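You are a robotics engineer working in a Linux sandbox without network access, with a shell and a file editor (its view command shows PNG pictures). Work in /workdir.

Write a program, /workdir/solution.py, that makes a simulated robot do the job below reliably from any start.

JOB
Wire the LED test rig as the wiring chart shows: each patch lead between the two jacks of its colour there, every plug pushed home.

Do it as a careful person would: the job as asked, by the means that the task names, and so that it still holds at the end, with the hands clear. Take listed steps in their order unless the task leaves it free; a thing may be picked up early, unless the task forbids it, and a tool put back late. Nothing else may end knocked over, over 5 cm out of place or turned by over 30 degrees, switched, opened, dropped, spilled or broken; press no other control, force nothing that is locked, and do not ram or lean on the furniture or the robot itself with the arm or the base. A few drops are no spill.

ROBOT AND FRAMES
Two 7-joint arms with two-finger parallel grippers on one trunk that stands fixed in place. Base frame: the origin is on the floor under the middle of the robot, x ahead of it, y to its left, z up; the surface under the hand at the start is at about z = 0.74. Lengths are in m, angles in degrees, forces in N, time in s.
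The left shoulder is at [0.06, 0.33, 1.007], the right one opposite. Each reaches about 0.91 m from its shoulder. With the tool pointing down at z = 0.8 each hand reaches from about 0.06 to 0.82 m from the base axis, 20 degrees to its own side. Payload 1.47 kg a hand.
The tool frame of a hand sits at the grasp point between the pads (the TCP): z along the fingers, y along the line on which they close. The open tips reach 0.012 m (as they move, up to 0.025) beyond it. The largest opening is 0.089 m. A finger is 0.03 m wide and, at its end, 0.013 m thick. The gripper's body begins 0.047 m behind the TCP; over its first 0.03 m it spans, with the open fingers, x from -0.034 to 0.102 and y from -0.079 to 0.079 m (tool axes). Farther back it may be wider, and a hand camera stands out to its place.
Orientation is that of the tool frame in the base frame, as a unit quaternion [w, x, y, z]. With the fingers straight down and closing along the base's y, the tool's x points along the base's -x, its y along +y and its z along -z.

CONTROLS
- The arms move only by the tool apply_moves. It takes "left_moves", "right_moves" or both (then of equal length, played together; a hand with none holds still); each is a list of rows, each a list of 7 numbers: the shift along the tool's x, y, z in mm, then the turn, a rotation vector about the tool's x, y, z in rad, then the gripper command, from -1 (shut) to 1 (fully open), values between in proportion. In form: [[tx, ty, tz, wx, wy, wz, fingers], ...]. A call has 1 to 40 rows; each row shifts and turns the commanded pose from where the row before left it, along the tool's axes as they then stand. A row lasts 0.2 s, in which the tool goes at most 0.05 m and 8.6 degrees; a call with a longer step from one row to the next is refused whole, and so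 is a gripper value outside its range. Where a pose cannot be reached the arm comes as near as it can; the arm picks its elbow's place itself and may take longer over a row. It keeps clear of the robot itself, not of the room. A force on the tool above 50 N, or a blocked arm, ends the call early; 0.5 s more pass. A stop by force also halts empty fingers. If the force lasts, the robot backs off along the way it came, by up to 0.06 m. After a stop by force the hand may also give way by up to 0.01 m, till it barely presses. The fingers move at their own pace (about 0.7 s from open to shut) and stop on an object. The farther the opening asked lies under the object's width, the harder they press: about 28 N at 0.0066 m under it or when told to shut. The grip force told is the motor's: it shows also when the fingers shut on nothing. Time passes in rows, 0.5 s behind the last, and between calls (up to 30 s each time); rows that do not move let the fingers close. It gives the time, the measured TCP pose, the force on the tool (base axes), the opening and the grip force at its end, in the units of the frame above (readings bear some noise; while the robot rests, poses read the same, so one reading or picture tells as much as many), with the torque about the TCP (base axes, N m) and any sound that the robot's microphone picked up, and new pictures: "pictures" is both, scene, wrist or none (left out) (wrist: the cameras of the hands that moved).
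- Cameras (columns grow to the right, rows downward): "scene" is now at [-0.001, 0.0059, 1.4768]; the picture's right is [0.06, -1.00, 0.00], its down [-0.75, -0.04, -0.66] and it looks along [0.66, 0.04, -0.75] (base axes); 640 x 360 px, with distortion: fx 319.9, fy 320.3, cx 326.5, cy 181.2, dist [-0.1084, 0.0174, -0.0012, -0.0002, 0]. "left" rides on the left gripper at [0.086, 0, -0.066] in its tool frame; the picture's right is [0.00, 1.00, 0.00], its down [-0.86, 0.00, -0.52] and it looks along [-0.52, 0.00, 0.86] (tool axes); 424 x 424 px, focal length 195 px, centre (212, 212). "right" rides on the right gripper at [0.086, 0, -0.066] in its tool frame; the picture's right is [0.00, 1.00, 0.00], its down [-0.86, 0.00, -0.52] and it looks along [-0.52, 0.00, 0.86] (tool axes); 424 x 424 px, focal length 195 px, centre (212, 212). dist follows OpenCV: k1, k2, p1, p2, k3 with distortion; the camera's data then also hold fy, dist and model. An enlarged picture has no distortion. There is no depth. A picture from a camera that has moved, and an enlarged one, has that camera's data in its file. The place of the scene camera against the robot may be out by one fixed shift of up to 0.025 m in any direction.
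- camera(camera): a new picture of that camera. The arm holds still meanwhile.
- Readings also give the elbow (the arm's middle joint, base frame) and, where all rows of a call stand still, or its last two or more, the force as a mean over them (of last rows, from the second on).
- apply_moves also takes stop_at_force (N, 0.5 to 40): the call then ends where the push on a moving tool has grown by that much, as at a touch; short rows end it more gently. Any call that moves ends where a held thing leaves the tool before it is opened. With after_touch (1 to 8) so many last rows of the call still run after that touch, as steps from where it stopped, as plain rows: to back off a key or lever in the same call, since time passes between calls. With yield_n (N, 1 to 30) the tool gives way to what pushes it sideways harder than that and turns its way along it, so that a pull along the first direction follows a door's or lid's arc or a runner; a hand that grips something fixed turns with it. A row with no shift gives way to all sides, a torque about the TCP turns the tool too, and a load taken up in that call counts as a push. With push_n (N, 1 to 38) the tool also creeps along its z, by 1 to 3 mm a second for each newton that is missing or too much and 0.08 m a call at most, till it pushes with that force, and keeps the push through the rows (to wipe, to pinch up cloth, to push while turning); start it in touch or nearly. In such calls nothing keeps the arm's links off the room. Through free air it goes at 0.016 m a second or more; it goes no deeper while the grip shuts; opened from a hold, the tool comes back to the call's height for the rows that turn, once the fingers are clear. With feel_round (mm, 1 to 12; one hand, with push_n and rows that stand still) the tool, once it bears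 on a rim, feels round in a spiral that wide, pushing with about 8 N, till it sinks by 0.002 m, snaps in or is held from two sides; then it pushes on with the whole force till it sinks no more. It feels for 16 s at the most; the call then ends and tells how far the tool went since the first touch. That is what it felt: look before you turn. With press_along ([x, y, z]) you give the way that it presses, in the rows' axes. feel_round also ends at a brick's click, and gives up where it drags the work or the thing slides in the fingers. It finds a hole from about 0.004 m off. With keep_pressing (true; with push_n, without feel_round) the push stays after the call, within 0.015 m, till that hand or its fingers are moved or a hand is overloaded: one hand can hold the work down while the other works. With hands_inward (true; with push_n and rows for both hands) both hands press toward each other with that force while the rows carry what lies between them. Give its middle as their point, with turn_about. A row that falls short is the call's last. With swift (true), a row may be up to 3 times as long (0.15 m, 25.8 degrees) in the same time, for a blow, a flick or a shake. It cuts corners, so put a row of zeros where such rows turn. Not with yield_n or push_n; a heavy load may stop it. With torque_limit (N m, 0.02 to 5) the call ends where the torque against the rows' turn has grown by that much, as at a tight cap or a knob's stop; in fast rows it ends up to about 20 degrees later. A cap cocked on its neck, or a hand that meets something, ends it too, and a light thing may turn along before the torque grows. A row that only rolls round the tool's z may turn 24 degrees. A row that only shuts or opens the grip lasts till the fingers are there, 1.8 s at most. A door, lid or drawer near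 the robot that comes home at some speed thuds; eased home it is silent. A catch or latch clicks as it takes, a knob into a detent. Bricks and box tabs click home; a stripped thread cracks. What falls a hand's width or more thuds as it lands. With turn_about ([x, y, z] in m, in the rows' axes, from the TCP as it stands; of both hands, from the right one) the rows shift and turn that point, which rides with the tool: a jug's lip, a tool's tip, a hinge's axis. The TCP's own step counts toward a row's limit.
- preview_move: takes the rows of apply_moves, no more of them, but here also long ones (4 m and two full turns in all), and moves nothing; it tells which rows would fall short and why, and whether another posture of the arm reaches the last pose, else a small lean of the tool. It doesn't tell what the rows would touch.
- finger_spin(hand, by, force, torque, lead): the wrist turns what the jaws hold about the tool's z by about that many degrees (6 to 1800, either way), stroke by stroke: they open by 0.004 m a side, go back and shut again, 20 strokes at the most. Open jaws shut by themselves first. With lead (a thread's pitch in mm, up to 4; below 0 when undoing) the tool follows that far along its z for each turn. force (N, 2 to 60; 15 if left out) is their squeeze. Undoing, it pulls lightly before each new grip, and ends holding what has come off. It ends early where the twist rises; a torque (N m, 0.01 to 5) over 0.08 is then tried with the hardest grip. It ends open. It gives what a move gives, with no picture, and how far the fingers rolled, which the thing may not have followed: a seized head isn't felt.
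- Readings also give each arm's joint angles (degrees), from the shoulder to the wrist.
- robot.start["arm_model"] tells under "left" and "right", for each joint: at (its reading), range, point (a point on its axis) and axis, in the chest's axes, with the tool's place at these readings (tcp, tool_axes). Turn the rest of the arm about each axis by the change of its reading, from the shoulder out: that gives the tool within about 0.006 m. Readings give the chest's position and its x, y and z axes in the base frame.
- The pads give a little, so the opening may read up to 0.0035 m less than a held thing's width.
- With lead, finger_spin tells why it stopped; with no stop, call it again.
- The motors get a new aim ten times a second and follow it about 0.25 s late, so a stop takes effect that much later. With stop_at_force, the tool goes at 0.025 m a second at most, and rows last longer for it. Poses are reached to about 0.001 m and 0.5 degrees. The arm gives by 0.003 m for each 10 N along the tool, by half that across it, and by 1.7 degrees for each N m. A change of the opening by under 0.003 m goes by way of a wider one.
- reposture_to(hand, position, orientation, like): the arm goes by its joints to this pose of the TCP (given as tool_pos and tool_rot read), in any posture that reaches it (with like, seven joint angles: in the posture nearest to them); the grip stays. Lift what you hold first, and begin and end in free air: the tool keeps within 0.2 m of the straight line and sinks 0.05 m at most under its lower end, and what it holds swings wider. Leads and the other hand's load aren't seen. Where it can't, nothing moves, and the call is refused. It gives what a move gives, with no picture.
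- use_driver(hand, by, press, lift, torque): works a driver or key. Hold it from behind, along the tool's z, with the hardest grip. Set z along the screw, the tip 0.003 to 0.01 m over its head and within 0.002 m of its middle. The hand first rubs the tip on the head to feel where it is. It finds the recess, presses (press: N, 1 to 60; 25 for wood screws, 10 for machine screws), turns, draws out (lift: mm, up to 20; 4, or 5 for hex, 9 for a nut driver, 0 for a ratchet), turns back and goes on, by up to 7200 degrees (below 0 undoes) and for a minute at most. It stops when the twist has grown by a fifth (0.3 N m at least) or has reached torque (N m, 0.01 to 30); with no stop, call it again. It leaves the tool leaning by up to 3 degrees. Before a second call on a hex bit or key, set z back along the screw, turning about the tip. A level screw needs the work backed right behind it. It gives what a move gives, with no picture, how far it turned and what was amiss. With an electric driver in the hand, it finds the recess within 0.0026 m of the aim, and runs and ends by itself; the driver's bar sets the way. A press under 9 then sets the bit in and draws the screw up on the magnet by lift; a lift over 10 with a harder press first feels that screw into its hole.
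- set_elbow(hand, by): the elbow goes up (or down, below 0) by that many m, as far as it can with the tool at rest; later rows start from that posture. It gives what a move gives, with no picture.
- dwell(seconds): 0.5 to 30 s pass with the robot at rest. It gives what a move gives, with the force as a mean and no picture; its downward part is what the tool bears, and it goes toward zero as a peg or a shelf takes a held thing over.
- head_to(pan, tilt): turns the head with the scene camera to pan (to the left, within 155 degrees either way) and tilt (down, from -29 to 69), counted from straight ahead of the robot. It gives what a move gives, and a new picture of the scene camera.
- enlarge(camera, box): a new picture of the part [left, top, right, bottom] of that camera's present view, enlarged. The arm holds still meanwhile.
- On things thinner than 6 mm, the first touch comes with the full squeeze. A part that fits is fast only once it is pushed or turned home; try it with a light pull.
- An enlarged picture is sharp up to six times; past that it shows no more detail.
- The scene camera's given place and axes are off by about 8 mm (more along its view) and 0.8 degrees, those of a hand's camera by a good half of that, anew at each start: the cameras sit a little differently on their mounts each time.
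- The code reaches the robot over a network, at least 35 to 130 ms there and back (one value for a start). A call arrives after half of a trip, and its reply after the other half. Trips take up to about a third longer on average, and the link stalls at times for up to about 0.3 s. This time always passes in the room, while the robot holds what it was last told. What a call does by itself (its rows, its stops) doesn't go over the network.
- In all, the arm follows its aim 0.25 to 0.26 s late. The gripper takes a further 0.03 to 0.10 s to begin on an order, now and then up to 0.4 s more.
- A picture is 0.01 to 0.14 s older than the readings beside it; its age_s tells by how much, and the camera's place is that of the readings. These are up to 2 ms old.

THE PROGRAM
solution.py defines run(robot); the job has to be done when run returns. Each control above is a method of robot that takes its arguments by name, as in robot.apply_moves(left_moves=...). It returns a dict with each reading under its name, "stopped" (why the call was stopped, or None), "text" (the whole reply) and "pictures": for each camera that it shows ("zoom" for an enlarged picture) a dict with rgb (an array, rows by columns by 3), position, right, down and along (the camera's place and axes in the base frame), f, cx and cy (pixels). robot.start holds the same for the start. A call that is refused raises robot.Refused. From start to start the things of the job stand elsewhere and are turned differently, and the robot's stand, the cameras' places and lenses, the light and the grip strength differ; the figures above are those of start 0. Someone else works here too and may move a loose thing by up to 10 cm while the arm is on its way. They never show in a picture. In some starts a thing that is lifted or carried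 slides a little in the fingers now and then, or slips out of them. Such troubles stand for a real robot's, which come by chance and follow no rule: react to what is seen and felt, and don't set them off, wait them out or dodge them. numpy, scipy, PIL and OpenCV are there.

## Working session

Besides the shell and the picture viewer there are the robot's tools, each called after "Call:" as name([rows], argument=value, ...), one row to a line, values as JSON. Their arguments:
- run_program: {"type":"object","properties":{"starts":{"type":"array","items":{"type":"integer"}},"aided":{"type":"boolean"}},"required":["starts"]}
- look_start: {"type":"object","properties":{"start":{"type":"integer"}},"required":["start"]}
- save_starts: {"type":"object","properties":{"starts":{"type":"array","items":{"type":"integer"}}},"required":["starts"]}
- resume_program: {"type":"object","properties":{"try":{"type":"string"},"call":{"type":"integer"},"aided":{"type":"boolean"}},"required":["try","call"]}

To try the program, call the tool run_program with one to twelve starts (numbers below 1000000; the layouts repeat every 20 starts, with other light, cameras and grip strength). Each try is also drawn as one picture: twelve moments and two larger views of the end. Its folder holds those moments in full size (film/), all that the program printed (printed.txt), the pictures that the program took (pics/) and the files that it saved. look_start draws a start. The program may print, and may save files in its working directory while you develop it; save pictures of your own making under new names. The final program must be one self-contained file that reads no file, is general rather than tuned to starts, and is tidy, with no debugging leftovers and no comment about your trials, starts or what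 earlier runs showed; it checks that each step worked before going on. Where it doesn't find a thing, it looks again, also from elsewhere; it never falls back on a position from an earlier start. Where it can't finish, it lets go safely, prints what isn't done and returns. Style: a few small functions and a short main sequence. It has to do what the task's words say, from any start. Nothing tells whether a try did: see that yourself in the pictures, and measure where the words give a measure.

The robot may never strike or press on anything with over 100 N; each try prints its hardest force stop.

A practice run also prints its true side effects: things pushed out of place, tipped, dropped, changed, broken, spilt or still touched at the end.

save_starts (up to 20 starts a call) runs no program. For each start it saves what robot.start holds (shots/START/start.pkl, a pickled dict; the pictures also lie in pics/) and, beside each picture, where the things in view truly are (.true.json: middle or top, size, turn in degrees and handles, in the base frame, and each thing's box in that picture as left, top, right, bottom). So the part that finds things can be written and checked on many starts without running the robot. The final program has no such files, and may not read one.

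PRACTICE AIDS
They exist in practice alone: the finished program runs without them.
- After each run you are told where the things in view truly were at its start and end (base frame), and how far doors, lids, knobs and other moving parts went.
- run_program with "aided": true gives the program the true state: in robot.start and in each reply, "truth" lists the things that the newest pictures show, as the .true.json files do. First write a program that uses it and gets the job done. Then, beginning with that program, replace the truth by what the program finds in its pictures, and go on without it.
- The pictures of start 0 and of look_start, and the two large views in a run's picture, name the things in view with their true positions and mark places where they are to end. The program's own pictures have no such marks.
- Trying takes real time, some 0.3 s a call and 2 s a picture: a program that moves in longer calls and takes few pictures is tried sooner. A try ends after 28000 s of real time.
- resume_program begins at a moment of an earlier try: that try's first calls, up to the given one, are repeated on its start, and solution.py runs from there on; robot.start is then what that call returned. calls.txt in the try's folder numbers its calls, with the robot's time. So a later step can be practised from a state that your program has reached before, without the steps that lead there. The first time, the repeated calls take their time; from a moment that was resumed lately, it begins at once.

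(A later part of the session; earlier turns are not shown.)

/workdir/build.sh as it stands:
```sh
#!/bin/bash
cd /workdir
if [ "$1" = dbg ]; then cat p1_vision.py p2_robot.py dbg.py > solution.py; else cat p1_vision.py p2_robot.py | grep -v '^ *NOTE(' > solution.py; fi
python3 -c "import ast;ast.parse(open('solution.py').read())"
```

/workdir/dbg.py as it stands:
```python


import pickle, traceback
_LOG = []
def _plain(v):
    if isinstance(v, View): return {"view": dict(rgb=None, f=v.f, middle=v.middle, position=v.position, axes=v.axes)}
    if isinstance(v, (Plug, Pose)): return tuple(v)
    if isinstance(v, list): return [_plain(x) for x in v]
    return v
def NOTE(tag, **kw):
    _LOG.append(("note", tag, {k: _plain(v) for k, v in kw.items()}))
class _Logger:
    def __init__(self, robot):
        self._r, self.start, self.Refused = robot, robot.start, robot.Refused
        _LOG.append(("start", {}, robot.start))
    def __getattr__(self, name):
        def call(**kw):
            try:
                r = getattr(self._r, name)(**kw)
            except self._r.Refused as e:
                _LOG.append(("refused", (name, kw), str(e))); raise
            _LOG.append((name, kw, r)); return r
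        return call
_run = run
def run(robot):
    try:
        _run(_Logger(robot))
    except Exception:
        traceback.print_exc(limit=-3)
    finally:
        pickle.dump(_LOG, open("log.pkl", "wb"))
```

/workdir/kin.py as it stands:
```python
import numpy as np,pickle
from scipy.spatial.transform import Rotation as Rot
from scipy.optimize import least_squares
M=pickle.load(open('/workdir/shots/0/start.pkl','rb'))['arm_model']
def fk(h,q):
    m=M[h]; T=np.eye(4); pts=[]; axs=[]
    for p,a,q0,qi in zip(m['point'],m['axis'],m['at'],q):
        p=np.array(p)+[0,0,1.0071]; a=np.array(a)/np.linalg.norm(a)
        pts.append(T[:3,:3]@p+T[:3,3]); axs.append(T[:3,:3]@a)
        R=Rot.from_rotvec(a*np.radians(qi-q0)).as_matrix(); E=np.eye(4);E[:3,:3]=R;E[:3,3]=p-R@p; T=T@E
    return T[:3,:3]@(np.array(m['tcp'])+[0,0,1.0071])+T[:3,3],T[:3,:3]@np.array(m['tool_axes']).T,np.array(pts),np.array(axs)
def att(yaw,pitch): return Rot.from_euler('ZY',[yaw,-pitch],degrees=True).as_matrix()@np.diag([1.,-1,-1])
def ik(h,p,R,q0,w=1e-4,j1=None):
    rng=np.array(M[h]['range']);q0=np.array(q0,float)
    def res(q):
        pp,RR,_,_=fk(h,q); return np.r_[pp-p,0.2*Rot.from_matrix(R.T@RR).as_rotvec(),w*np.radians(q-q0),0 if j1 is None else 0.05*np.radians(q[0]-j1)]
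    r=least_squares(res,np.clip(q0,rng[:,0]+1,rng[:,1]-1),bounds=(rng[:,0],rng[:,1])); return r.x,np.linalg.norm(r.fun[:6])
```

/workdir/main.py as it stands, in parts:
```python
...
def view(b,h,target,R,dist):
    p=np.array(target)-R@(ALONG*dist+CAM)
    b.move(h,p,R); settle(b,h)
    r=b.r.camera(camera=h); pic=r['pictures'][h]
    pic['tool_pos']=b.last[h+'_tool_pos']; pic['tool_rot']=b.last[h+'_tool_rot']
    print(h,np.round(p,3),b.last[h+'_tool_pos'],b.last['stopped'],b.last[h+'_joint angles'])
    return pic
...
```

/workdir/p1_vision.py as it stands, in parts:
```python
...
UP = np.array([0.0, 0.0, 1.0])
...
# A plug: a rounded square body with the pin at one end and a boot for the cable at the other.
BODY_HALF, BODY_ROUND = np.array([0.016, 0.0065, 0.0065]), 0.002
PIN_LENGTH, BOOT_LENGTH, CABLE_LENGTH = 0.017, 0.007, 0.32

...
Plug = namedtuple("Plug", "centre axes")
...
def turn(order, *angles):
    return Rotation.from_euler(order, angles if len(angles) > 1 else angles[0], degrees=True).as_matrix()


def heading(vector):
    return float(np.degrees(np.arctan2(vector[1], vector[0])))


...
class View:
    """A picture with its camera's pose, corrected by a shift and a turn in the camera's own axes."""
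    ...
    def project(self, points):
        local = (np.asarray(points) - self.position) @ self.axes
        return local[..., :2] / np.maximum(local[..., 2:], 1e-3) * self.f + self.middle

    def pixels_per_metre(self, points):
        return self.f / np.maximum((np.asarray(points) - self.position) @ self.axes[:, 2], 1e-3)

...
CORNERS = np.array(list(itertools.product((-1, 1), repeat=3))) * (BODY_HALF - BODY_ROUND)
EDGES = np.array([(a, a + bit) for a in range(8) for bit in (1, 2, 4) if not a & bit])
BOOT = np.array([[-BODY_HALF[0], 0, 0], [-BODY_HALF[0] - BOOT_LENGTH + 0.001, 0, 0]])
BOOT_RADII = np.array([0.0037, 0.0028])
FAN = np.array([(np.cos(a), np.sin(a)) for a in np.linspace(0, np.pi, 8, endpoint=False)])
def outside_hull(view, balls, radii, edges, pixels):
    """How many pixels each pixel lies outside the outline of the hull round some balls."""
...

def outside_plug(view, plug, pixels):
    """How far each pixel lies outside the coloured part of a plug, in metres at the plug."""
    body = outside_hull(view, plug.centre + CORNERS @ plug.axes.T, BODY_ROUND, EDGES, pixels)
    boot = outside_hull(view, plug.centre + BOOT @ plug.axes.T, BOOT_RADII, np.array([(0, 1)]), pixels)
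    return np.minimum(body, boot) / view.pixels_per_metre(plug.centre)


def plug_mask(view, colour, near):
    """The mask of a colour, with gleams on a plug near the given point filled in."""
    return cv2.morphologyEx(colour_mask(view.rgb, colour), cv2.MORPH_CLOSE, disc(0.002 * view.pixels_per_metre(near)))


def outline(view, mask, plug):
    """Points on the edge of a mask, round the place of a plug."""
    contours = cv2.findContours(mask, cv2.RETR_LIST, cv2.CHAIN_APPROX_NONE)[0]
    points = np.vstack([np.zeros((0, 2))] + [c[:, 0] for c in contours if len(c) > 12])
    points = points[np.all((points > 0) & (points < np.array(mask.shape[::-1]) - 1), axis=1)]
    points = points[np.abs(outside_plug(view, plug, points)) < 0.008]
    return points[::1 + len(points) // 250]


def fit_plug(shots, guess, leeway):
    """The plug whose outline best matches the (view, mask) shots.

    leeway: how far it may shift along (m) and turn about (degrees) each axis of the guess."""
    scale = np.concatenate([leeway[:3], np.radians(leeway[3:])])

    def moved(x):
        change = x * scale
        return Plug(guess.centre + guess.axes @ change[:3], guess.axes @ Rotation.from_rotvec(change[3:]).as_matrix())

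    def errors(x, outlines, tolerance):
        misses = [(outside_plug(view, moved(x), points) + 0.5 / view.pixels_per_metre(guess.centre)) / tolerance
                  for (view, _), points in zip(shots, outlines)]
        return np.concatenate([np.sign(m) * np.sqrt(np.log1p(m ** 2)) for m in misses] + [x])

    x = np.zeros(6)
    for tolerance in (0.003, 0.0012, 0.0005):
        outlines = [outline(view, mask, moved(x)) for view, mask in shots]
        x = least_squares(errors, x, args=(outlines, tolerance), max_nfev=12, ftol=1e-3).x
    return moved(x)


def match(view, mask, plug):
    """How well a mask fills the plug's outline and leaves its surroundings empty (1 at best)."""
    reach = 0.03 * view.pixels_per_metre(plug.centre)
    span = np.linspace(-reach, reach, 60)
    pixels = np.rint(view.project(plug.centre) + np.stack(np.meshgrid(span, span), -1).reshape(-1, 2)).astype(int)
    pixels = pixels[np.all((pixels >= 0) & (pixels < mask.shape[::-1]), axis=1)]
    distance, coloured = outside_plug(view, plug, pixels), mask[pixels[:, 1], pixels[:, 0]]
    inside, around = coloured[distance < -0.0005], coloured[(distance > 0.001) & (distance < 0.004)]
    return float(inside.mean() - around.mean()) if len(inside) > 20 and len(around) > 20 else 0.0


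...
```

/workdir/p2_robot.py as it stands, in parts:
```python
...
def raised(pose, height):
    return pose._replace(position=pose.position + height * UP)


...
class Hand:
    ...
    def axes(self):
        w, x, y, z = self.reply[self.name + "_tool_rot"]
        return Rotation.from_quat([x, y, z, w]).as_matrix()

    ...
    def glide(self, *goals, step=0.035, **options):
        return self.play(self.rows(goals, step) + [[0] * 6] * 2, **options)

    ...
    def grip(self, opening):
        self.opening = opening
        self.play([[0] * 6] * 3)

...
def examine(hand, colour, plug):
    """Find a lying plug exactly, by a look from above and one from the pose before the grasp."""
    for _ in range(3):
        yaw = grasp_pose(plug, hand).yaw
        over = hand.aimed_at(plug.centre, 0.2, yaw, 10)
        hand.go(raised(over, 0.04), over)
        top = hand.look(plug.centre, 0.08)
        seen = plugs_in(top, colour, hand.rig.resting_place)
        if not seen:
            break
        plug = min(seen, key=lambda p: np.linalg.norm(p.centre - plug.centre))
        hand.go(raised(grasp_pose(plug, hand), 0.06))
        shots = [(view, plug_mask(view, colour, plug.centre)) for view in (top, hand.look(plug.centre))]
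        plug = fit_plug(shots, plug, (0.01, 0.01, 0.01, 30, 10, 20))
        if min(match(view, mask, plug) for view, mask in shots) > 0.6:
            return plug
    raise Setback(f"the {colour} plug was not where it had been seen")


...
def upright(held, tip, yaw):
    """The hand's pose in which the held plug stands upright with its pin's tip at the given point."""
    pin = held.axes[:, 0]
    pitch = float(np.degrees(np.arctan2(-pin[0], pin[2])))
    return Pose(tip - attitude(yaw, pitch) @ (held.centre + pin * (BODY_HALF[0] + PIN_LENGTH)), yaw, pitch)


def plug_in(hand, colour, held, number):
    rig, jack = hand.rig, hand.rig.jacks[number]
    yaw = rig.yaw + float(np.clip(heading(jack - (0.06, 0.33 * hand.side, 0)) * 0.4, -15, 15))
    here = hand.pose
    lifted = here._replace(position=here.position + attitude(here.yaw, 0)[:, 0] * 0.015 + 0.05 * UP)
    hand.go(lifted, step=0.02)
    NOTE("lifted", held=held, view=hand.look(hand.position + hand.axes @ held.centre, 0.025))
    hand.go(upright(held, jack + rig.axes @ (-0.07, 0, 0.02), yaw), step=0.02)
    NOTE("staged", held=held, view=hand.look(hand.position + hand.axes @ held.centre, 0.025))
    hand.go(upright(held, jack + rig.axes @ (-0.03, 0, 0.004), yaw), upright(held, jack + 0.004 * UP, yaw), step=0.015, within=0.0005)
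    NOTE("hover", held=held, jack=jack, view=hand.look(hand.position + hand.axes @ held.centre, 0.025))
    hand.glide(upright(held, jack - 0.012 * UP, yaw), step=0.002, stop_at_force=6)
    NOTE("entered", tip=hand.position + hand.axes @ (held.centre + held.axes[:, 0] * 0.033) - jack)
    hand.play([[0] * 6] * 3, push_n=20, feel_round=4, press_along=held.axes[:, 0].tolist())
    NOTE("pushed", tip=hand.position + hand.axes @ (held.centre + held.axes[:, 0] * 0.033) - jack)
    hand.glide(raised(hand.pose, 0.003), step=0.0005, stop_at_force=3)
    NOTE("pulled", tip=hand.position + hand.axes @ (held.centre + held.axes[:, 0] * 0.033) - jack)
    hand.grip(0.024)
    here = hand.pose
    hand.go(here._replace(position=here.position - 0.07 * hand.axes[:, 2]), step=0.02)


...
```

```bash
cd /workdir; cat > ana.py <<'E'
import pickle,sys,numpy as np,cv2,re
from lib import q2R
from kin import fk
np.set_printoptions(precision=1,suppress=True,linewidth=220)
def load(d): return pickle.load(open(d+'/log.pkl','rb'))
def extra(r): return [l for l in r['text'].split('\n') if not l.startswith(('left_','right_','time','chest','head','left joints','right joints'))]
def lowest(h,q):
    p,R,P,A=fk(h,q); return P[5]
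def dump(d,a=0,b=10**6):
    n=0
    for e in load(d):
        if e[0] not in('note','start','refused'): n+=1
        if not a<=n<=b: continue
        if e[0]=='note': print('   #',e[1],{k:(v*1000 if isinstance(v,np.ndarray) and v.shape==(3,) else v) for k,v in e[2].items() if k in('colour','err','tip','info')})
        elif e[0]=='refused': print('   REFUSED',e[1][0],e[2][:200])
        elif e[0] in('apply_moves','reposture_to'):
            kw,r=e[1:]; h=kw.get('hand') or ('left' if 'left_moves' in kw else 'right')
            o=''.join(f' {k[:5]}={v}' for k,v in kw.items() if k in('stop_at_force','push_n','feel_round'))
            print(n,e[0][:3],h[0],len(kw.get(h+'_moves',[])),o,f"t{r['time']:.0f}",np.array(r[h+'_tool_pos'])*1000,'F',np.round(r[h+'_ft_force']).astype(int),f"w{r[h+'_gripper_width']*1000:.1f}",np.round(r[h+'_joint angles']).astype(int),'wz%.0f'%(1000*lowest(h,r[h+'_joint angles'])[2]),*[x[:110] for x in extra(r)])
        elif e[0]=='preview_move': print(n,'preview',e[2]['text'][:300])
if __name__=='__main__': dump(sys.argv[1],*map(int,sys.argv[2:]))
E
python3 ana.py runs/006_start0 38 88
```

```text
   # loose {'colour': 'green'}
39 app l 15  t69 [626.6 183.2 850.1] F [0 0 0] w21.6 [  8  28   4 100  10  51 -84] wz1092
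41 app l 7  t71 [629.7 166.2 830.7] F [-1  0 -1] w21.6 [ 30  41  -8  83 -19  69 -56] wz1073
   # examined {'colour': 'green'}
43 app l 4  t73 [628.2 170.4 781.3] F [ 1  0 -1] w21.6 [ 29  45  -7  85 -20  64 -54] wz1024
44 app l 3  t74 [629.1 170.3 781.5] F [0 0 0] w21.6 [ 29  44  -7  85 -19  63 -55] wz1024
45 app l 7  stop_=5 t75 [628.8 168.9 772.1] F [-1  0  1] w21.6 [ 29  45  -7  85 -20  62 -54] wz1015 stopped in row 5 (left hand): the force on the tool changed by as much as was asked; the commanded pose now li
   # down {'err': array([-0.3, -1. ,  8.7])}
46 app l 3  t77 [628.8 170.  771.8] F [0 0 0] w13.1 [ 29  45  -7  85 -20  62 -54] wz1014
47 app l 5  t78 [630.1 154.7 821. ] F [ 0  1 -1] w13.1 [ 30  43  -6  81 -19  69 -55] wz1064
   # lifted {}
49 app l 20  t83 [596.9  52.7 844.6] F [-1  0  0] w13.1 [ -8  80  59 118   7 -93 -57] wz842
   # staged {}
51 app l 8  t85 [666.   53.  829.4] F [ 1  1 -1] w13.1 [ -7  82  57 105   6 -81 -57] wz829
52 app l 3  t86 [668.5  52.  828.4] F [0 0 0] w13.1 [ -7  82  57 104   6 -81 -57] wz828
53 app l 3  t88 [666.5  52.7 829. ] F [-1  0 -1] w13.1 [ -7  82  56 104   5 -81 -56] wz826
   # hover {}
55 app l 11  stop_=6 t90 [667.4  52.8 822.9] F [0 0 1] w13.1 [ -7  84  57 103   4 -81 -56] wz819 stopped in row 7 (left hand): the force on the tool changed by as much as was asked; the commanded pose now li
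   # entered {'tip': array([ 0.4, -0.1, -1.6])}
56 app l 3  push_=20 feel_=4 t103 [658.6  54.5 816.1] F [-1  0  1] w13.1 [ -6  84  52 104  -1 -84 -52] wz793 the left tool went since the first touch: [-0.0088, 0.002, -0.0066] the left forearm leant on something, up to 63 N hardest press of base, trunk or arm so far: 63 N stops so far: 1 stopped in row 3 (left hand): the arm was blocked (forearm on something outside); the commanded pose is now th
   # pushed {'tip': array([-6.6,  0.7, -6.8])}
57 app l 9  stop_=3 t106 [659.3  55.3 819.4] F [-1 -2  1] w13.1 [ -6  83  52 104  -1 -84 -52] wz795 hardest press of base, trunk or arm so far: 63 N stops so far: 1
   # pulled {'tip': array([-5.7,  1.4, -3.3])}
58 app l 3  t107 [659.1  55.5 818.5] F [-1  1  0] w24.0 [ -6  83  52 104  -1 -84 -52] wz795 hardest press of base, trunk or arm so far: 63 N stops so far: 1
59 app l 6  t109 [591.3  68.3 825.7] F [0 0 1] w24.0 [ -8  81  52 118  -1 -95 -52] wz802 hardest press of base, trunk or arm so far: 63 N stops so far: 1
60 app l 22  t114 [ 378.6  420.4 1019.5] F [0 0 0] w24.0 [-148   38  143  134  -22   79  -84] wz1267 hardest press of base, trunk or arm so far: 63 N stops so far: 1
61 rep l 0  t119 [ 379.8  419.7 1020. ] F [0 0 0] w24.0 [  -7  -29   -7  135   -3   74 -102] wz1267 hardest press of base, trunk or arm so far: 63 N stops so far: 1
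   # loose {'colour': 'green'}
63 app r 15  t123 [ 634.6 -212.9  853.5] F [-1  1  0] w21.4 [  6  27   3 101  11  50 -79] wz1095 hardest press of base, trunk or arm so far: 63 N stops so far: 1
65 app r 7  t125 [ 637.5 -198.2  830.6] F [0 1 1] w21.4 [ 26  42  -8  80 -17  71 -53] wz1073 hardest press of base, trunk or arm so far: 63 N stops so far: 1
   # examined {'colour': 'green'}
67 app r 4  t127 [ 635.8 -200.9  779.7] F [ 0  1 -1] w21.4 [ 26  46  -8  82 -18  66 -51] wz1024 hardest press of base, trunk or arm so far: 63 N stops so far: 1
68 app r 3  t128 [ 637.7 -201.2  779.9] F [0 0 0] w21.4 [ 26  46  -8  82 -18  66 -51] wz1024 hardest press of base, trunk or arm so far: 63 N stops so far: 1
69 app r 3  t129 [ 636.8 -200.8  779.8] F [ 0 -1  0] w21.4 [ 26  47  -8  81 -17  67 -51] wz1024 hardest press of base, trunk or arm so far: 63 N stops so far: 1
70 app r 7  stop_=5 t130 [ 637.9 -200.1  773.5] F [-1  0  0] w21.4 [ 26  48  -8  81 -18  66 -51] wz1017 hardest press of base, trunk or arm so far: 63 N stops so far: 1 stopped in row 4 (right hand): the force on the tool changed by as much as was asked; the commanded pose now l
   # down {'err': array([ 0.7,  0.4, 11.4])}
71 app r 3  t132 [ 638.8 -199.9  775.2] F [ 1 -1  3] w13.1 [ 26  47  -8  82 -18  66 -51] wz1019 hardest press of base, trunk or arm so far: 63 N stops so far: 1
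72 app r 5  t133 [ 639.9 -184.2  823.4] F [ 0 -1  0] w13.1 [ 27  44  -7  77 -17  72 -52] wz1067 hardest press of base, trunk or arm so far: 63 N stops so far: 1
   # lifted {}
74 app r 20  t138 [ 592.2 -235.5  842. ] F [ 1  0 -1] w13.1 [-46  93  65 138 -13 -89 -76] wz858 hardest press of base, trunk or arm so far: 63 N stops so far: 1
   # staged {}
76 app r 7  t140 [ 663.3 -233.6  827.2] F [0 0 0] w13.1 [-42  95  67 123 -12 -79 -75] wz842 hardest press of base, trunk or arm so far: 63 N stops so far: 1
77 app r 3  t142 [ 662.  -234.4  826.3] F [0 1 1] w13.1 [-42  95  67 123 -13 -79 -74] wz841 hardest press of base, trunk or arm so far: 63 N stops so far: 1
   # hover {}
79 app r 10  stop_=6 t143 [ 662.  -234.7  823.3] F [ 2 -1  2] w13.1 [-42  95  66 123 -13 -80 -74] wz835 hardest press of base, trunk or arm so far: 63 N stops so far: 1 stopped in row 6 (right hand): the force on the tool changed by as much as was asked; the commanded pose now l
   # entered {'tip': array([-0.1, -0.7,  1.1])}
80 app r 3  push_=20 feel_=4 t152 [ 658.6 -226.9  805.9] F [0 0 0] w13.1 [-41  97  62 121 -20 -78 -70] wz803 the right tool went since the first touch: [-0.0032, 0.0077, -0.0168] the right forearm leant on something, up to 50 N hardest press of base, trunk or arm so far: 63 N stops so far: 2 stopped in row 3 (right hand): the arm was blocked (forearm on something outside); the commanded pose is now t
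   # pushed {'tip': array([ -2.3,   9.4, -14.9])}
81 app r 9  stop_=3 t154 [ 660.2 -228.5  809.2] F [0 0 0] w13.1 [-41  96  62 121 -20 -79 -70] wz805 the right forearm leant on something, up to 13 N hardest press of base, trunk or arm so far: 63 N stops so far: 2
   # pulled {'tip': array([ -0.4,   7. , -11.4])}
82 app r 3  t155 [ 660.2 -228.6  809.2] F [0 0 0] w24.2 [-41  96  62 121 -20 -79 -70] wz805 the right forearm leant on something, up to 4 N hardest press of base, trunk or arm so far: 63 N stops so far: 2
83 app r 6  t157 [ 590.9 -235.1  818.6] F [0 0 0] w24.2 [-46  95  59 135 -23 -88 -72] wz816 the right forearm leant on something, up to 27 N hardest press of base, trunk or arm so far: 63 N stops so far: 2
84 app r 24  t162 [ 380.2 -419.7 1018.6] F [1 0 0] w24.2 [-148   37  143  134  -22   78  -84] wz1266 the right forearm leant on something, up to 17 N heard: thud hardest press of base, trunk or arm so far: 63 N stops so far: 2
85 rep r 0  t166 [ 380.3 -420.6 1020.1] F [1 0 0] w24.2 [  -6  -29   -8  135   -4   74 -102] wz1267 hardest press of base, trunk or arm so far: 63 N stops so far: 2
   # loose {'colour': 'red'}
87 app r 14  t170 [ 589.5 -180.2  854.7] F [ 0 -1 -1] w22.0 [  7  21   6 110  10  47 -85] wz1096 hardest press of base, trunk or arm so far: 63 N stops so far: 2
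```

```bash
cd /workdir; sed -i "s/'left joints','right joints'))/'left joints','right joints','hardest','stops so'))/" ana.py; cat > t1.py <<'E'
from ana import *
from p1_vision import *
L=load('runs/006_start0')
def mk(pic,nv=None):
    v=View(pic)
    return v
truth=[]
for i,e in enumerate(L):
    if e[0] not in('note','refused') and 'truth' in e[2] and e[2]['truth']: truth=e[2]['truth']
    if e[0]=='note' and e[1]=='examined':
        c,A=e[2]['plug']; TT=np.array([t['centre'] for t in truth if t['name']==e[2]['colour']+' banana plug'])
        m=c+A[:,0]*0.0085
        print(e[2]['colour'],(m-TT[np.linalg.norm(TT-m,axis=1).argmin()])*1000,A[:,0]*100,A[:,2]*100)
ims=[e[2]['pictures']['zoom']['rgb'] for e in L if e[0]=='enlarge' and e[1]['camera']!='scene']
cv2.imwrite('viz/a.png',np.vstack([np.hstack([cv2.resize(i,(256,256)) for i in ims[k:k+5]]) for k in (0,10,25)])[...,::-1])
E
python3 t1.py
```

```text
green [ 0.5 -0.1  0.2] [-3.  96.2 27.1] [ -0.1 -27.1  96.3]
green [ 0.8  0.9 -0.6] [-16.3 -94.3  29. ] [ 2.7 29.  95.7]
red [ 0.2  1.7 -0.3] [ -1.7 -96.4  26.6] [ 0.5 26.6 96.4]
red [ 0.5 -0.3  1.1] [-44.2  86.2  25. ] [ 10.4 -22.8  96.8]
blue [ 1.2  1.1 -1. ] [ -0.  -95.2  30.5] [-1.9 30.5 95.2]
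blue [ 1.8 -0.5  1.2] [-80.7  53.5  25. ] [ 20.8 -13.8  96.8]
yellow [ 0.3 -0.7  0.8] [ 1.4 96.  28. ] [  1.5 -28.   96. ]
yellow [ 0.2 -0.6 -2.3] [ -0.3 -95.9  28.4] [ 1.8 28.4 95.9]
```

View /workdir/viz/a.png

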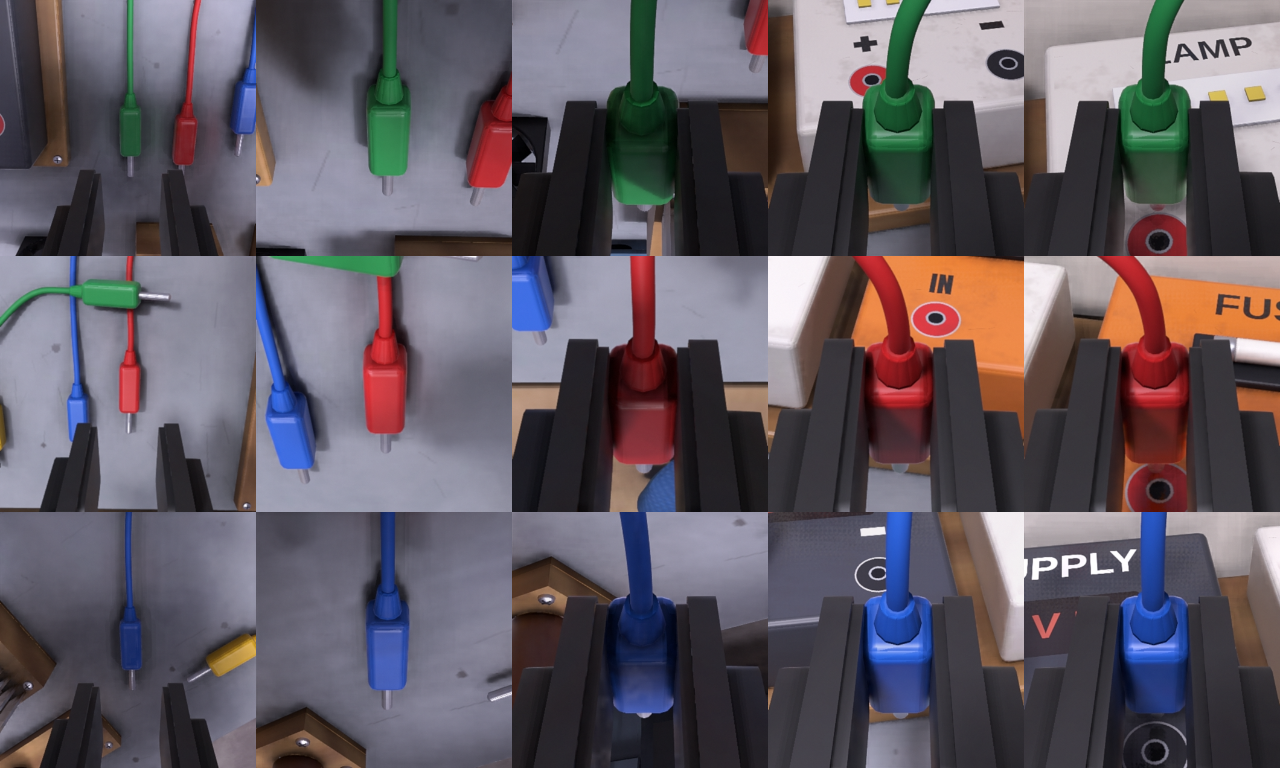

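```bash
cd /workdir; cat >> ana.py <<'E'
def views_of(L):
    """(index, hand, View) for each zoom; hand fixes taken from notes"""
E
cat > t1.py <<'E'
from ana import *
import p1_vision as V
from p1_vision import *
L=load('runs/006_start0')
FIX={'left':np.array([1.8,1.2,7.6,10.5,5.4,1.1])/1000,'right':np.array([1.2,1.4,-4.,-1.8,-9.9,-3.3])/1000}
cases=[];zs=[]
for i,e in enumerate(L):
    if e[0]=='enlarge' and e[1]['camera']!='scene': zs.append(View(e[2]['pictures']['zoom'],FIX[e[1]['camera']]))
    if e[0]=='note' and e[1]=='examined': cases.append((e[2]['colour'],Plug(*e[2]['plug']),zs[-2:]))
pickle.dump(cases,open('cases.pkl','wb'))
ims=[]
for col,p,vs in cases[:3:2]:
    shots=[(v,plug_mask(v,col,p.centre)) for v in vs]
    flat=fit_plug(shots,Plug(p.centre,turn('z',heading(p.axes[:,0]))),(.01,.01,.01,.1,.1,20)); print(flat.centre*1000)
    for v,m in shots:
        k=0.03*v.pixels_per_metre(p.centre); c=v.project(p.centre); s=np.linspace(-k,k,480); X,Y=np.meshgrid(c[0]+s[120:360],c[1]+s)
        im=cv2.remap(v.rgb,X.astype('f4'),Y.astype('f4'),cv2.INTER_CUBIC); px=np.c_[X.ravel(),Y.ravel()]
        for q,cc in ((p,(0,0,0)),(flat,(255,255,255))):
            im[(np.abs(outside_plug(v,q,px))<0.00007).reshape(X.shape)]=cc
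        ims.append(im)
cv2.imwrite('viz/a.png',np.hstack(ims)[...,::-1])
E
python3 t1.py
```

```text
[628.7 180.7 746.7]
[ 590.4 -179.7  745.7]
```

View /workdir/viz/a.png

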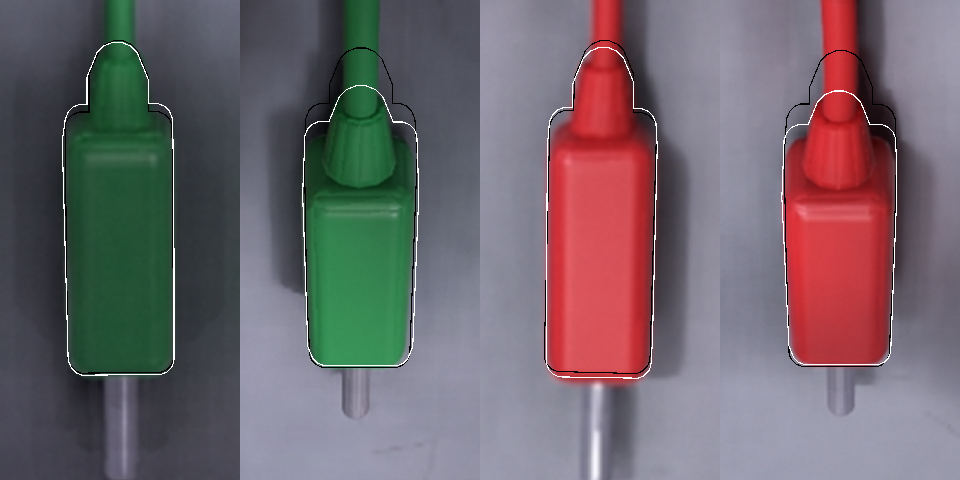

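```bash
cd /workdir; python3 - <<'E'
s=open('p1_vision.py').read()
a=s.index('def outside_plug'); b=s.index('def plug_mask')
s=s[:a]+'''def outside_body(view, plug, pixels):
    """How far each pixel lies outside a plug's body, in metres at the plug."""
    distance = outside_hull(view, plug.centre + CORNERS @ plug.axes.T, BODY_ROUND, EDGES, pixels)
    return distance / view.pixels_per_metre(plug.centre)


def outside_boot(view, plug, pixels):
    """How far each pixel lies outside the boot and the start of the cable, in metres at the plug."""
    distance = outside_hull(view, plug.centre + BOOT @ plug.axes.T, BOOT_RADII, np.array([(0, 1)]), pixels)
    return distance / view.pixels_per_metre(plug.centre)


'''+s[b:]
s=s.replace('''BOOT = np.array([[-BODY_HALF[0], 0, 0], [-BODY_HALF[0] - BOOT_LENGTH + 0.001, 0, 0]])
BOOT_RADII = np.array([0.0037, 0.0028])''','''BOOT = np.array([[-BODY_HALF[0], 0, 0], [-BODY_HALF[0] - 0.01, 0, 0]])
BOOT_RADII = np.array([0.004, 0.002])''')
s=s.replace('''def outline(view, mask, plug):
    """Points on the edge of a mask, round the place of a plug."""''','''def outline(view, mask, plug, within):
    """Points on the edge of a mask near the outline of a plug's body, leaving out the boot and cable."""''')
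s=s.replace("    points = points[np.abs(outside_plug(view, plug, points)) < 0.008]\n","    points = points[(np.abs(outside_body(view, plug, points)) < within) & (outside_boot(view, plug, points) > 0.001)]\n")
s=s.replace("outside_plug(view, moved(x), points)","outside_body(view, moved(x), points)")
s=s.replace("for tolerance in (0.003, 0.0012, 0.0005):\n        outlines = [outline(view, mask, moved(x)) for","for tolerance in (0.002, 0.001, 0.0004):\n        outlines = [outline(view, mask, moved(x), 4 * tolerance) for")
s=s.replace("    distance, coloured = outside_plug(view, plug, pixels), mask[pixels[:, 1], pixels[:, 0]]\n","    distance = np.minimum(outside_body(view, plug, pixels), outside_boot(view, plug, pixels))\n    coloured = mask[pixels[:, 1], pixels[:, 0]]\n")
s=s.replace("PIN_LENGTH, BOOT_LENGTH, CABLE_LENGTH = 0.017, 0.007, 0.32","PIN_LENGTH, CABLE_LENGTH = 0.017, 0.32")
open('p1_vision.py','w').write(s)
E
cat > t1.py <<'E'
import pickle,itertools,numpy as np
import p1_vision as V
from p1_vision import *
np.set_printoptions(precision=1,suppress=True,linewidth=220)
cases=pickle.load(open('cases.pkl','rb'))
for Lh,W,r in [(15.5,6.5,2),(15,6.5,2),(15,6.5,2.5),(15,6.5,1.5),(15,6.3,2),(14.5,6.5,2)]:
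    V.BODY_ROUND=r/1000; V.CORNERS=np.array(list(itertools.product((-1,1),repeat=3)))*(np.array([Lh,W,W])-r)/1000
    out=[];rs=[]
    for col,p,vs in cases:
        shots=[(v,plug_mask(v,col,p.centre)) for v in vs]
        q=fit_plug(shots,Plug(p.centre,turn('z',heading(p.axes[:,0]))),(.01,.01,.01,30,10,20))
        e=np.concatenate([outside_body(v,q,outline(v,m,q,0.0016))+0.5/v.pixels_per_metre(q.centre) for v,m in shots])
        out.append([q.centre[2]*1000,np.degrees(np.arcsin(q.axes[2,0])),np.degrees(np.arcsin(q.axes[2,1]))]); rs.append([np.median(e),np.abs(e).mean()])
    print(Lh,W,r,np.mean(rs,0)*1e5,*np.array(out).T)
E
python3 t1.py
```

```text
15.5 6.5 2 [-8.9 20.6] [744.5 742.7 745.3 746.1 743.3 745.6 743.7 741.6] [ 8.8  7.4 -1.9  3.4  6.4  5.5 12.4 14.2] [-0.2 -0.8 -2.  -0.2 -0.4  0.5  1.3  0.3]
15 6.5 2 [-8.  20.9] [744.5 744.4 744.9 747.  744.  746.8 743.5 742.5] [11.3  1.1  1.2  0.1  4.7  0.4 17.  10.4] [ 0.  -1.2  0.1  0.2 -0.6 -1.   1.1 -0.8]
15 6.5 2.5 [-6.2 20.9] [745.6 744.6 744.9 747.1 744.2 746.8 745.2 742.8] [ 7.3  2.7  3.   1.9  5.1  2.5  9.  11.3] [ 0.4 -0.1 -0.   0.2 -0.5  0.6 -1.5 -1.8]
15 6.5 1.5 [-9.5 21.6] [744.7 743.6 745.2 747.  743.4 745.4 743.2 742.2] [ 6.3  4.1 -1.6 -1.7  5.6  6.9 17.1 10.6] [ 0.2 -1.8 -1.9  0.3 -0.8  0.2 -0.1 -1.5]
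15 6.3 2 [ 3.6 18.8] [746.9 745.1 745.9 747.6 745.4 747.6 745.6 743.8] [ 1.   1.5 -0.2  0.2  1.1  0.   5.8  6. ] [-0.4 -0.3  0.6  0.2 -0.5  1.4  0.5 -0.8]
14.5 6.5 2 [-6.8 23. ] [745.8 744.5 745.  746.5 744.2 746.6 744.7 743. ] [ 4.9  2.6  2.4  3.7  4.5  2.7 10.8  8.7] [-0.6 -0.3 -0.1 -0.1 -0.3  0.4  0.9  0.6]
```

```bash
cd /workdir
python3 - <<'E'
s=open('p1_vision.py').read()
s=s.replace("np.array([0.016, 0.0065, 0.0065]), 0.002","np.array([0.015, 0.0064, 0.0064]), 0.002").replace("= 0.017, 0.32","= 0.018, 0.32")
s=s.replace("np.sign(m) * np.sqrt(np.log1p(m ** 2)) for m in misses","np.sign(m) * np.sqrt(np.log1p(m ** 2) * 40 / max(len(m), 40)) for m in misses")
open('p1_vision.py','w').write(s)
s=open('p2_robot.py').read()
s=s.replace("(0.01, 0.01, 0.01, 30, 10, 20))","(0.01, 0.01, 0.01, 30, 1, 20))")
a=s.index('    hand.glide(upright(held, jack - 0.012'); b=s.index('    hand.grip(0.024)\n    here')
s=s[:a]+'''    for depth in (0, 3, 6, 9, 12, 14, 16, 18, 20, 22, 24):
        ran = hand.glide(upright(held, jack - depth / 1000 * UP, yaw), step=0.001, stop_at_force=20)
        NOTE("entered", tip=hand.position + hand.axes @ (held.centre + held.axes[:, 0] * 0.033) - jack)
        if not ran or hand.reply[hand.name + "_ft_force"][2] > 20:
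            break
    for _ in range(4):
        hand.glide(raised(hand.pose, 0.002), step=0.001)
        NOTE("pulled", tip=hand.position + hand.axes @ (held.centre + held.axes[:, 0] * 0.033) - jack)
        if hand.reply[hand.name + "_ft_force"][2] < -3:
            break
'''+s[b:]
open('p2_robot.py','w').write(s)
E
./build.sh dbg
```

```text
(no output)
```

Call:
run_program(starts=[0], aided=true)

```text
start 0: the program ran to its end; ended at 537 s after 322 calls; force stops 0; side effects: none; picture: runs/007_start0/film.png
truly, at the start (base frame, m): red patch lead middle [0.592, 0.003, 0.743]; red banana plug middle [0.594, 0.195, 0.746], turned -82.0 degrees; red banana plug middle [0.59, -0.19, 0.746], turned -80.0 degrees; yellow patch lead middle [0.503, -0.027, 0.743]; yellow banana plug middle [0.508, 0.166, 0.746], turned -108.0 degrees; yellow banana plug middle [0.498, -0.219, 0.746], turned -81.0 degrees; green patch lead middle [0.632, -0.003, 0.743]; green banana plug middle [0.628, 0.19, 0.746], turned -75.0 degrees; green banana plug middle [0.636, -0.195, 0.746], turned -72.0 degrees; blue patch lead middle [0.558, -0.019, 0.743]; blue banana plug middle [0.558, 0.173, 0.746], turned -109.0 degrees; blue banana plug middle [0.556, -0.212, 0.746], turned -77.0 degrees; smoothing capacitor middle [0.515, 0.276, 0.765], turned -90.0 degrees; heat sink middle [0.595, 0.28, 0.791], turned -90.0 degrees; smoothing capacitor middle [0.515, 0.33, 0.765], turned -90.0 degrees; fuse carrier middle [0.595, 0.333, 0.765], turned -90.0 degrees
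truly, at the end (base frame, m): red patch lead middle [0.725, 0.049, 0.872]; red banana plug middle [0.696, 0.163, 0.795], turned -6.0 degrees; red banana plug middle [0.696, -0.069, 0.795], turned -171.0 degrees; yellow patch lead middle [0.689, -0.194, 0.821]; yellow banana plug middle [0.696, -0.117, 0.795], turned -14.0 degrees; yellow banana plug middle [0.696, -0.185, 0.795], turned -175.0 degrees; green patch lead middle [0.708, -0.093, 0.859]; green banana plug middle [0.696, 0.047, 0.795], turned -10.0 degrees; green banana plug middle [0.696, -0.233, 0.795], turned -177.0 degrees; blue patch lead middle [0.742, 0.062, 0.879]; blue banana plug middle [0.696, 0.115, 0.795], turned -8.0 degrees; blue banana plug middle [0.696, -0.001, 0.795], turned -169.0 degrees; yellow duster middle [0.449, -0.441, 0.761]; square rectifier middle [0.515, 0.384, 0.755], turned -90.0 degrees; smoothing capacitor middle [0.515, 0.33, 0.765], turned -90.0 degrees; smoothing capacitor middle [0.515, 0.276, 0.765], turned -90.0 degrees
left [ 2.4  1.8  7.2 12.   4.1  3.3] [ 0.6965 -0.0344  0.788 ] 0.12 [7, 6, 5, 8, 7, 8]
right [  1.4   1.1  -3.2  -3.7 -10.2  -3.9] [ 0.6968 -0.0342  0.7864] 0.09 [7, 6, 5, 7, 7, 8]
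```

```bash
cd /workdir; python3 - <<'E'
from ana import *
L=load('runs/007_start0')
line=''
for e in L:
    if e[0]=='apply_moves':
        r=e[2]; h='left' if 'left_moves' in e[1] else 'right'
    if e[0]=='note':
        if e[1]=='down': print(line); line=''; print('down',e[2]['err']*1000,r['stopped'] and 'STOP')
        if e[1] in('staged','hover'): print(e[1],h,np.round(r[h+'_joint angles']).astype(int),'wz%.0f'%(1000*lowest(h,r[h+'_joint angles'])[2]),end='  ')
        if e[1] in('entered','pulled'): line+=f" {e[2]['tip'][2]*1000:.1f}:{r[h+'_ft_force'][2]:.0f}"+('*'+''.join(x for x in extra(r) if 'heard' in x) if any('heard' in x for x in extra(r)) else '')+('!' if r['stopped'] else '')
        if e[1]=='pulled': line+='p'
print(line)
cv2.imwrite('viz/a.png',cv2.resize([e for e in L if e[0]=='enlarge'][-1][2]['pictures']['zoom']['rgb'][...,::-1],None,fx=1.5,fy=1.5))
E
```

```text
down [0.3 0.1 1.5] STOP
staged left [  5  49  42 124  37 -68 -37] wz902  hover left [  7  55  36 110  34 -59 -40] wz889   0.3:-0 -2.9:-0 -3.1:5 -6.6:3 -13.2:7 -13.6:8 -14.1:11 -16.4:10 -18.8:11*heard: snap -18.8:14 -18.8:20 -18.9:19p -18.8:15p -18.8:13p -18.8:12p
down [0.7 1.1 4.8] STOP
staged right [-14  38  33 144  18 -67 -21] wz893  hover right [-13  46  30 129  16 -61 -25] wz875   -0.2:0 -2.4:1 -4.5:4 -9.2:3 -10.5:6 -11.7:10 -16.2:9*heard: snap -16.2:12 -16.3:17 -16.4:23 -16.4:20p -16.4:18p -16.4:16p -16.4:13p
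down [ 0.7 -0.1  0.1] None
staged right [  0  50  45 126  35 -69 -38] wz903  hover right [  2  56  41 111  33 -61 -43] wz890   0.8:-0 -2.8:2 -4.6:3 -8.4:3 -10.1:6 -11.1:8 -16.4:9*heard: snap -16.3:9 -16.4:15 -16.4:23 -16.4:21p -16.4:17p -16.5:14p -16.5:12p
down [-0.6  0.9  0.2] None
staged left [ -6  42  36 137  26 -67 -27] wz895  hover left [ -5  49  32 123  23 -60 -30] wz878   0.8:0 -2.1:1 -3.0:10 -11.6:2 -11.6:3 -12.9:7 -13.7:10 -17.8:10*heard: snap -18.2:13 -18.3:17 -18.3:21 -18.4:20p -18.3:17p -18.3:13p -18.3:13p
down [-0.2 -0.8  0.2] None
staged right [ 19  48  32 117  41 -62 -33] wz897  hover right [ 20  54  27 103  39 -54 -36] wz883   -0.5:2 -3.7:1 -5.2:2 -8.6:3 -10.2:4 -10.9:7 -15.4:8*heard: snap -16.4:9 -16.4:14 -16.4:20 -16.5:19p -16.5:14p -16.5:14p -16.4:8p
down [-0.6 -1.1 -0.8] None
staged left [ 66  42 -39 138  16 -50  24] wz895  hover left [ 57  50 -38 124  10 -45  28] wz881   -0.1:0 -1.5:3 -2.2:7 -11.6:5 -11.8:4 -12.6:7 -13.5:11 -17.8:11*heard: snap -17.8:16 -18.0:19 -18.2:26 -18.2:24p -18.2:21p -18.1:17p -18.1:16p
down [0.  0.  0.3] None
staged left [ 73  54 -24 102  56 -33 -11] wz888  hover left [ 66  63 -26  87  54 -26 -11] wz874   0.5:-0 -2.8:1 -6.1:1 -7.4:3 -12.3:4 -12.7:5 -13.4:7 -15.0:10 -19.1:10*heard: snap -19.1:14 -19.1:18 -19.2:15p -19.1:14p -19.1:12p -19.2:9p
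down [-0.5 -0.1  1. ] None
staged right [ 72  53 -57 143  -2 -55  48] wz908  hover right [ 62  59 -54 128  -4 -51  50] wz894   -0.5:0 -2.7:-1 -3.8:2 -8.8:2 -10.7:4 -11.3:6 -15.7:8*heard: snap -16.5:10 -16.5:15 -16.5:22 -16.4:19p -16.5:16p -16.5:12p -16.5:9p
```

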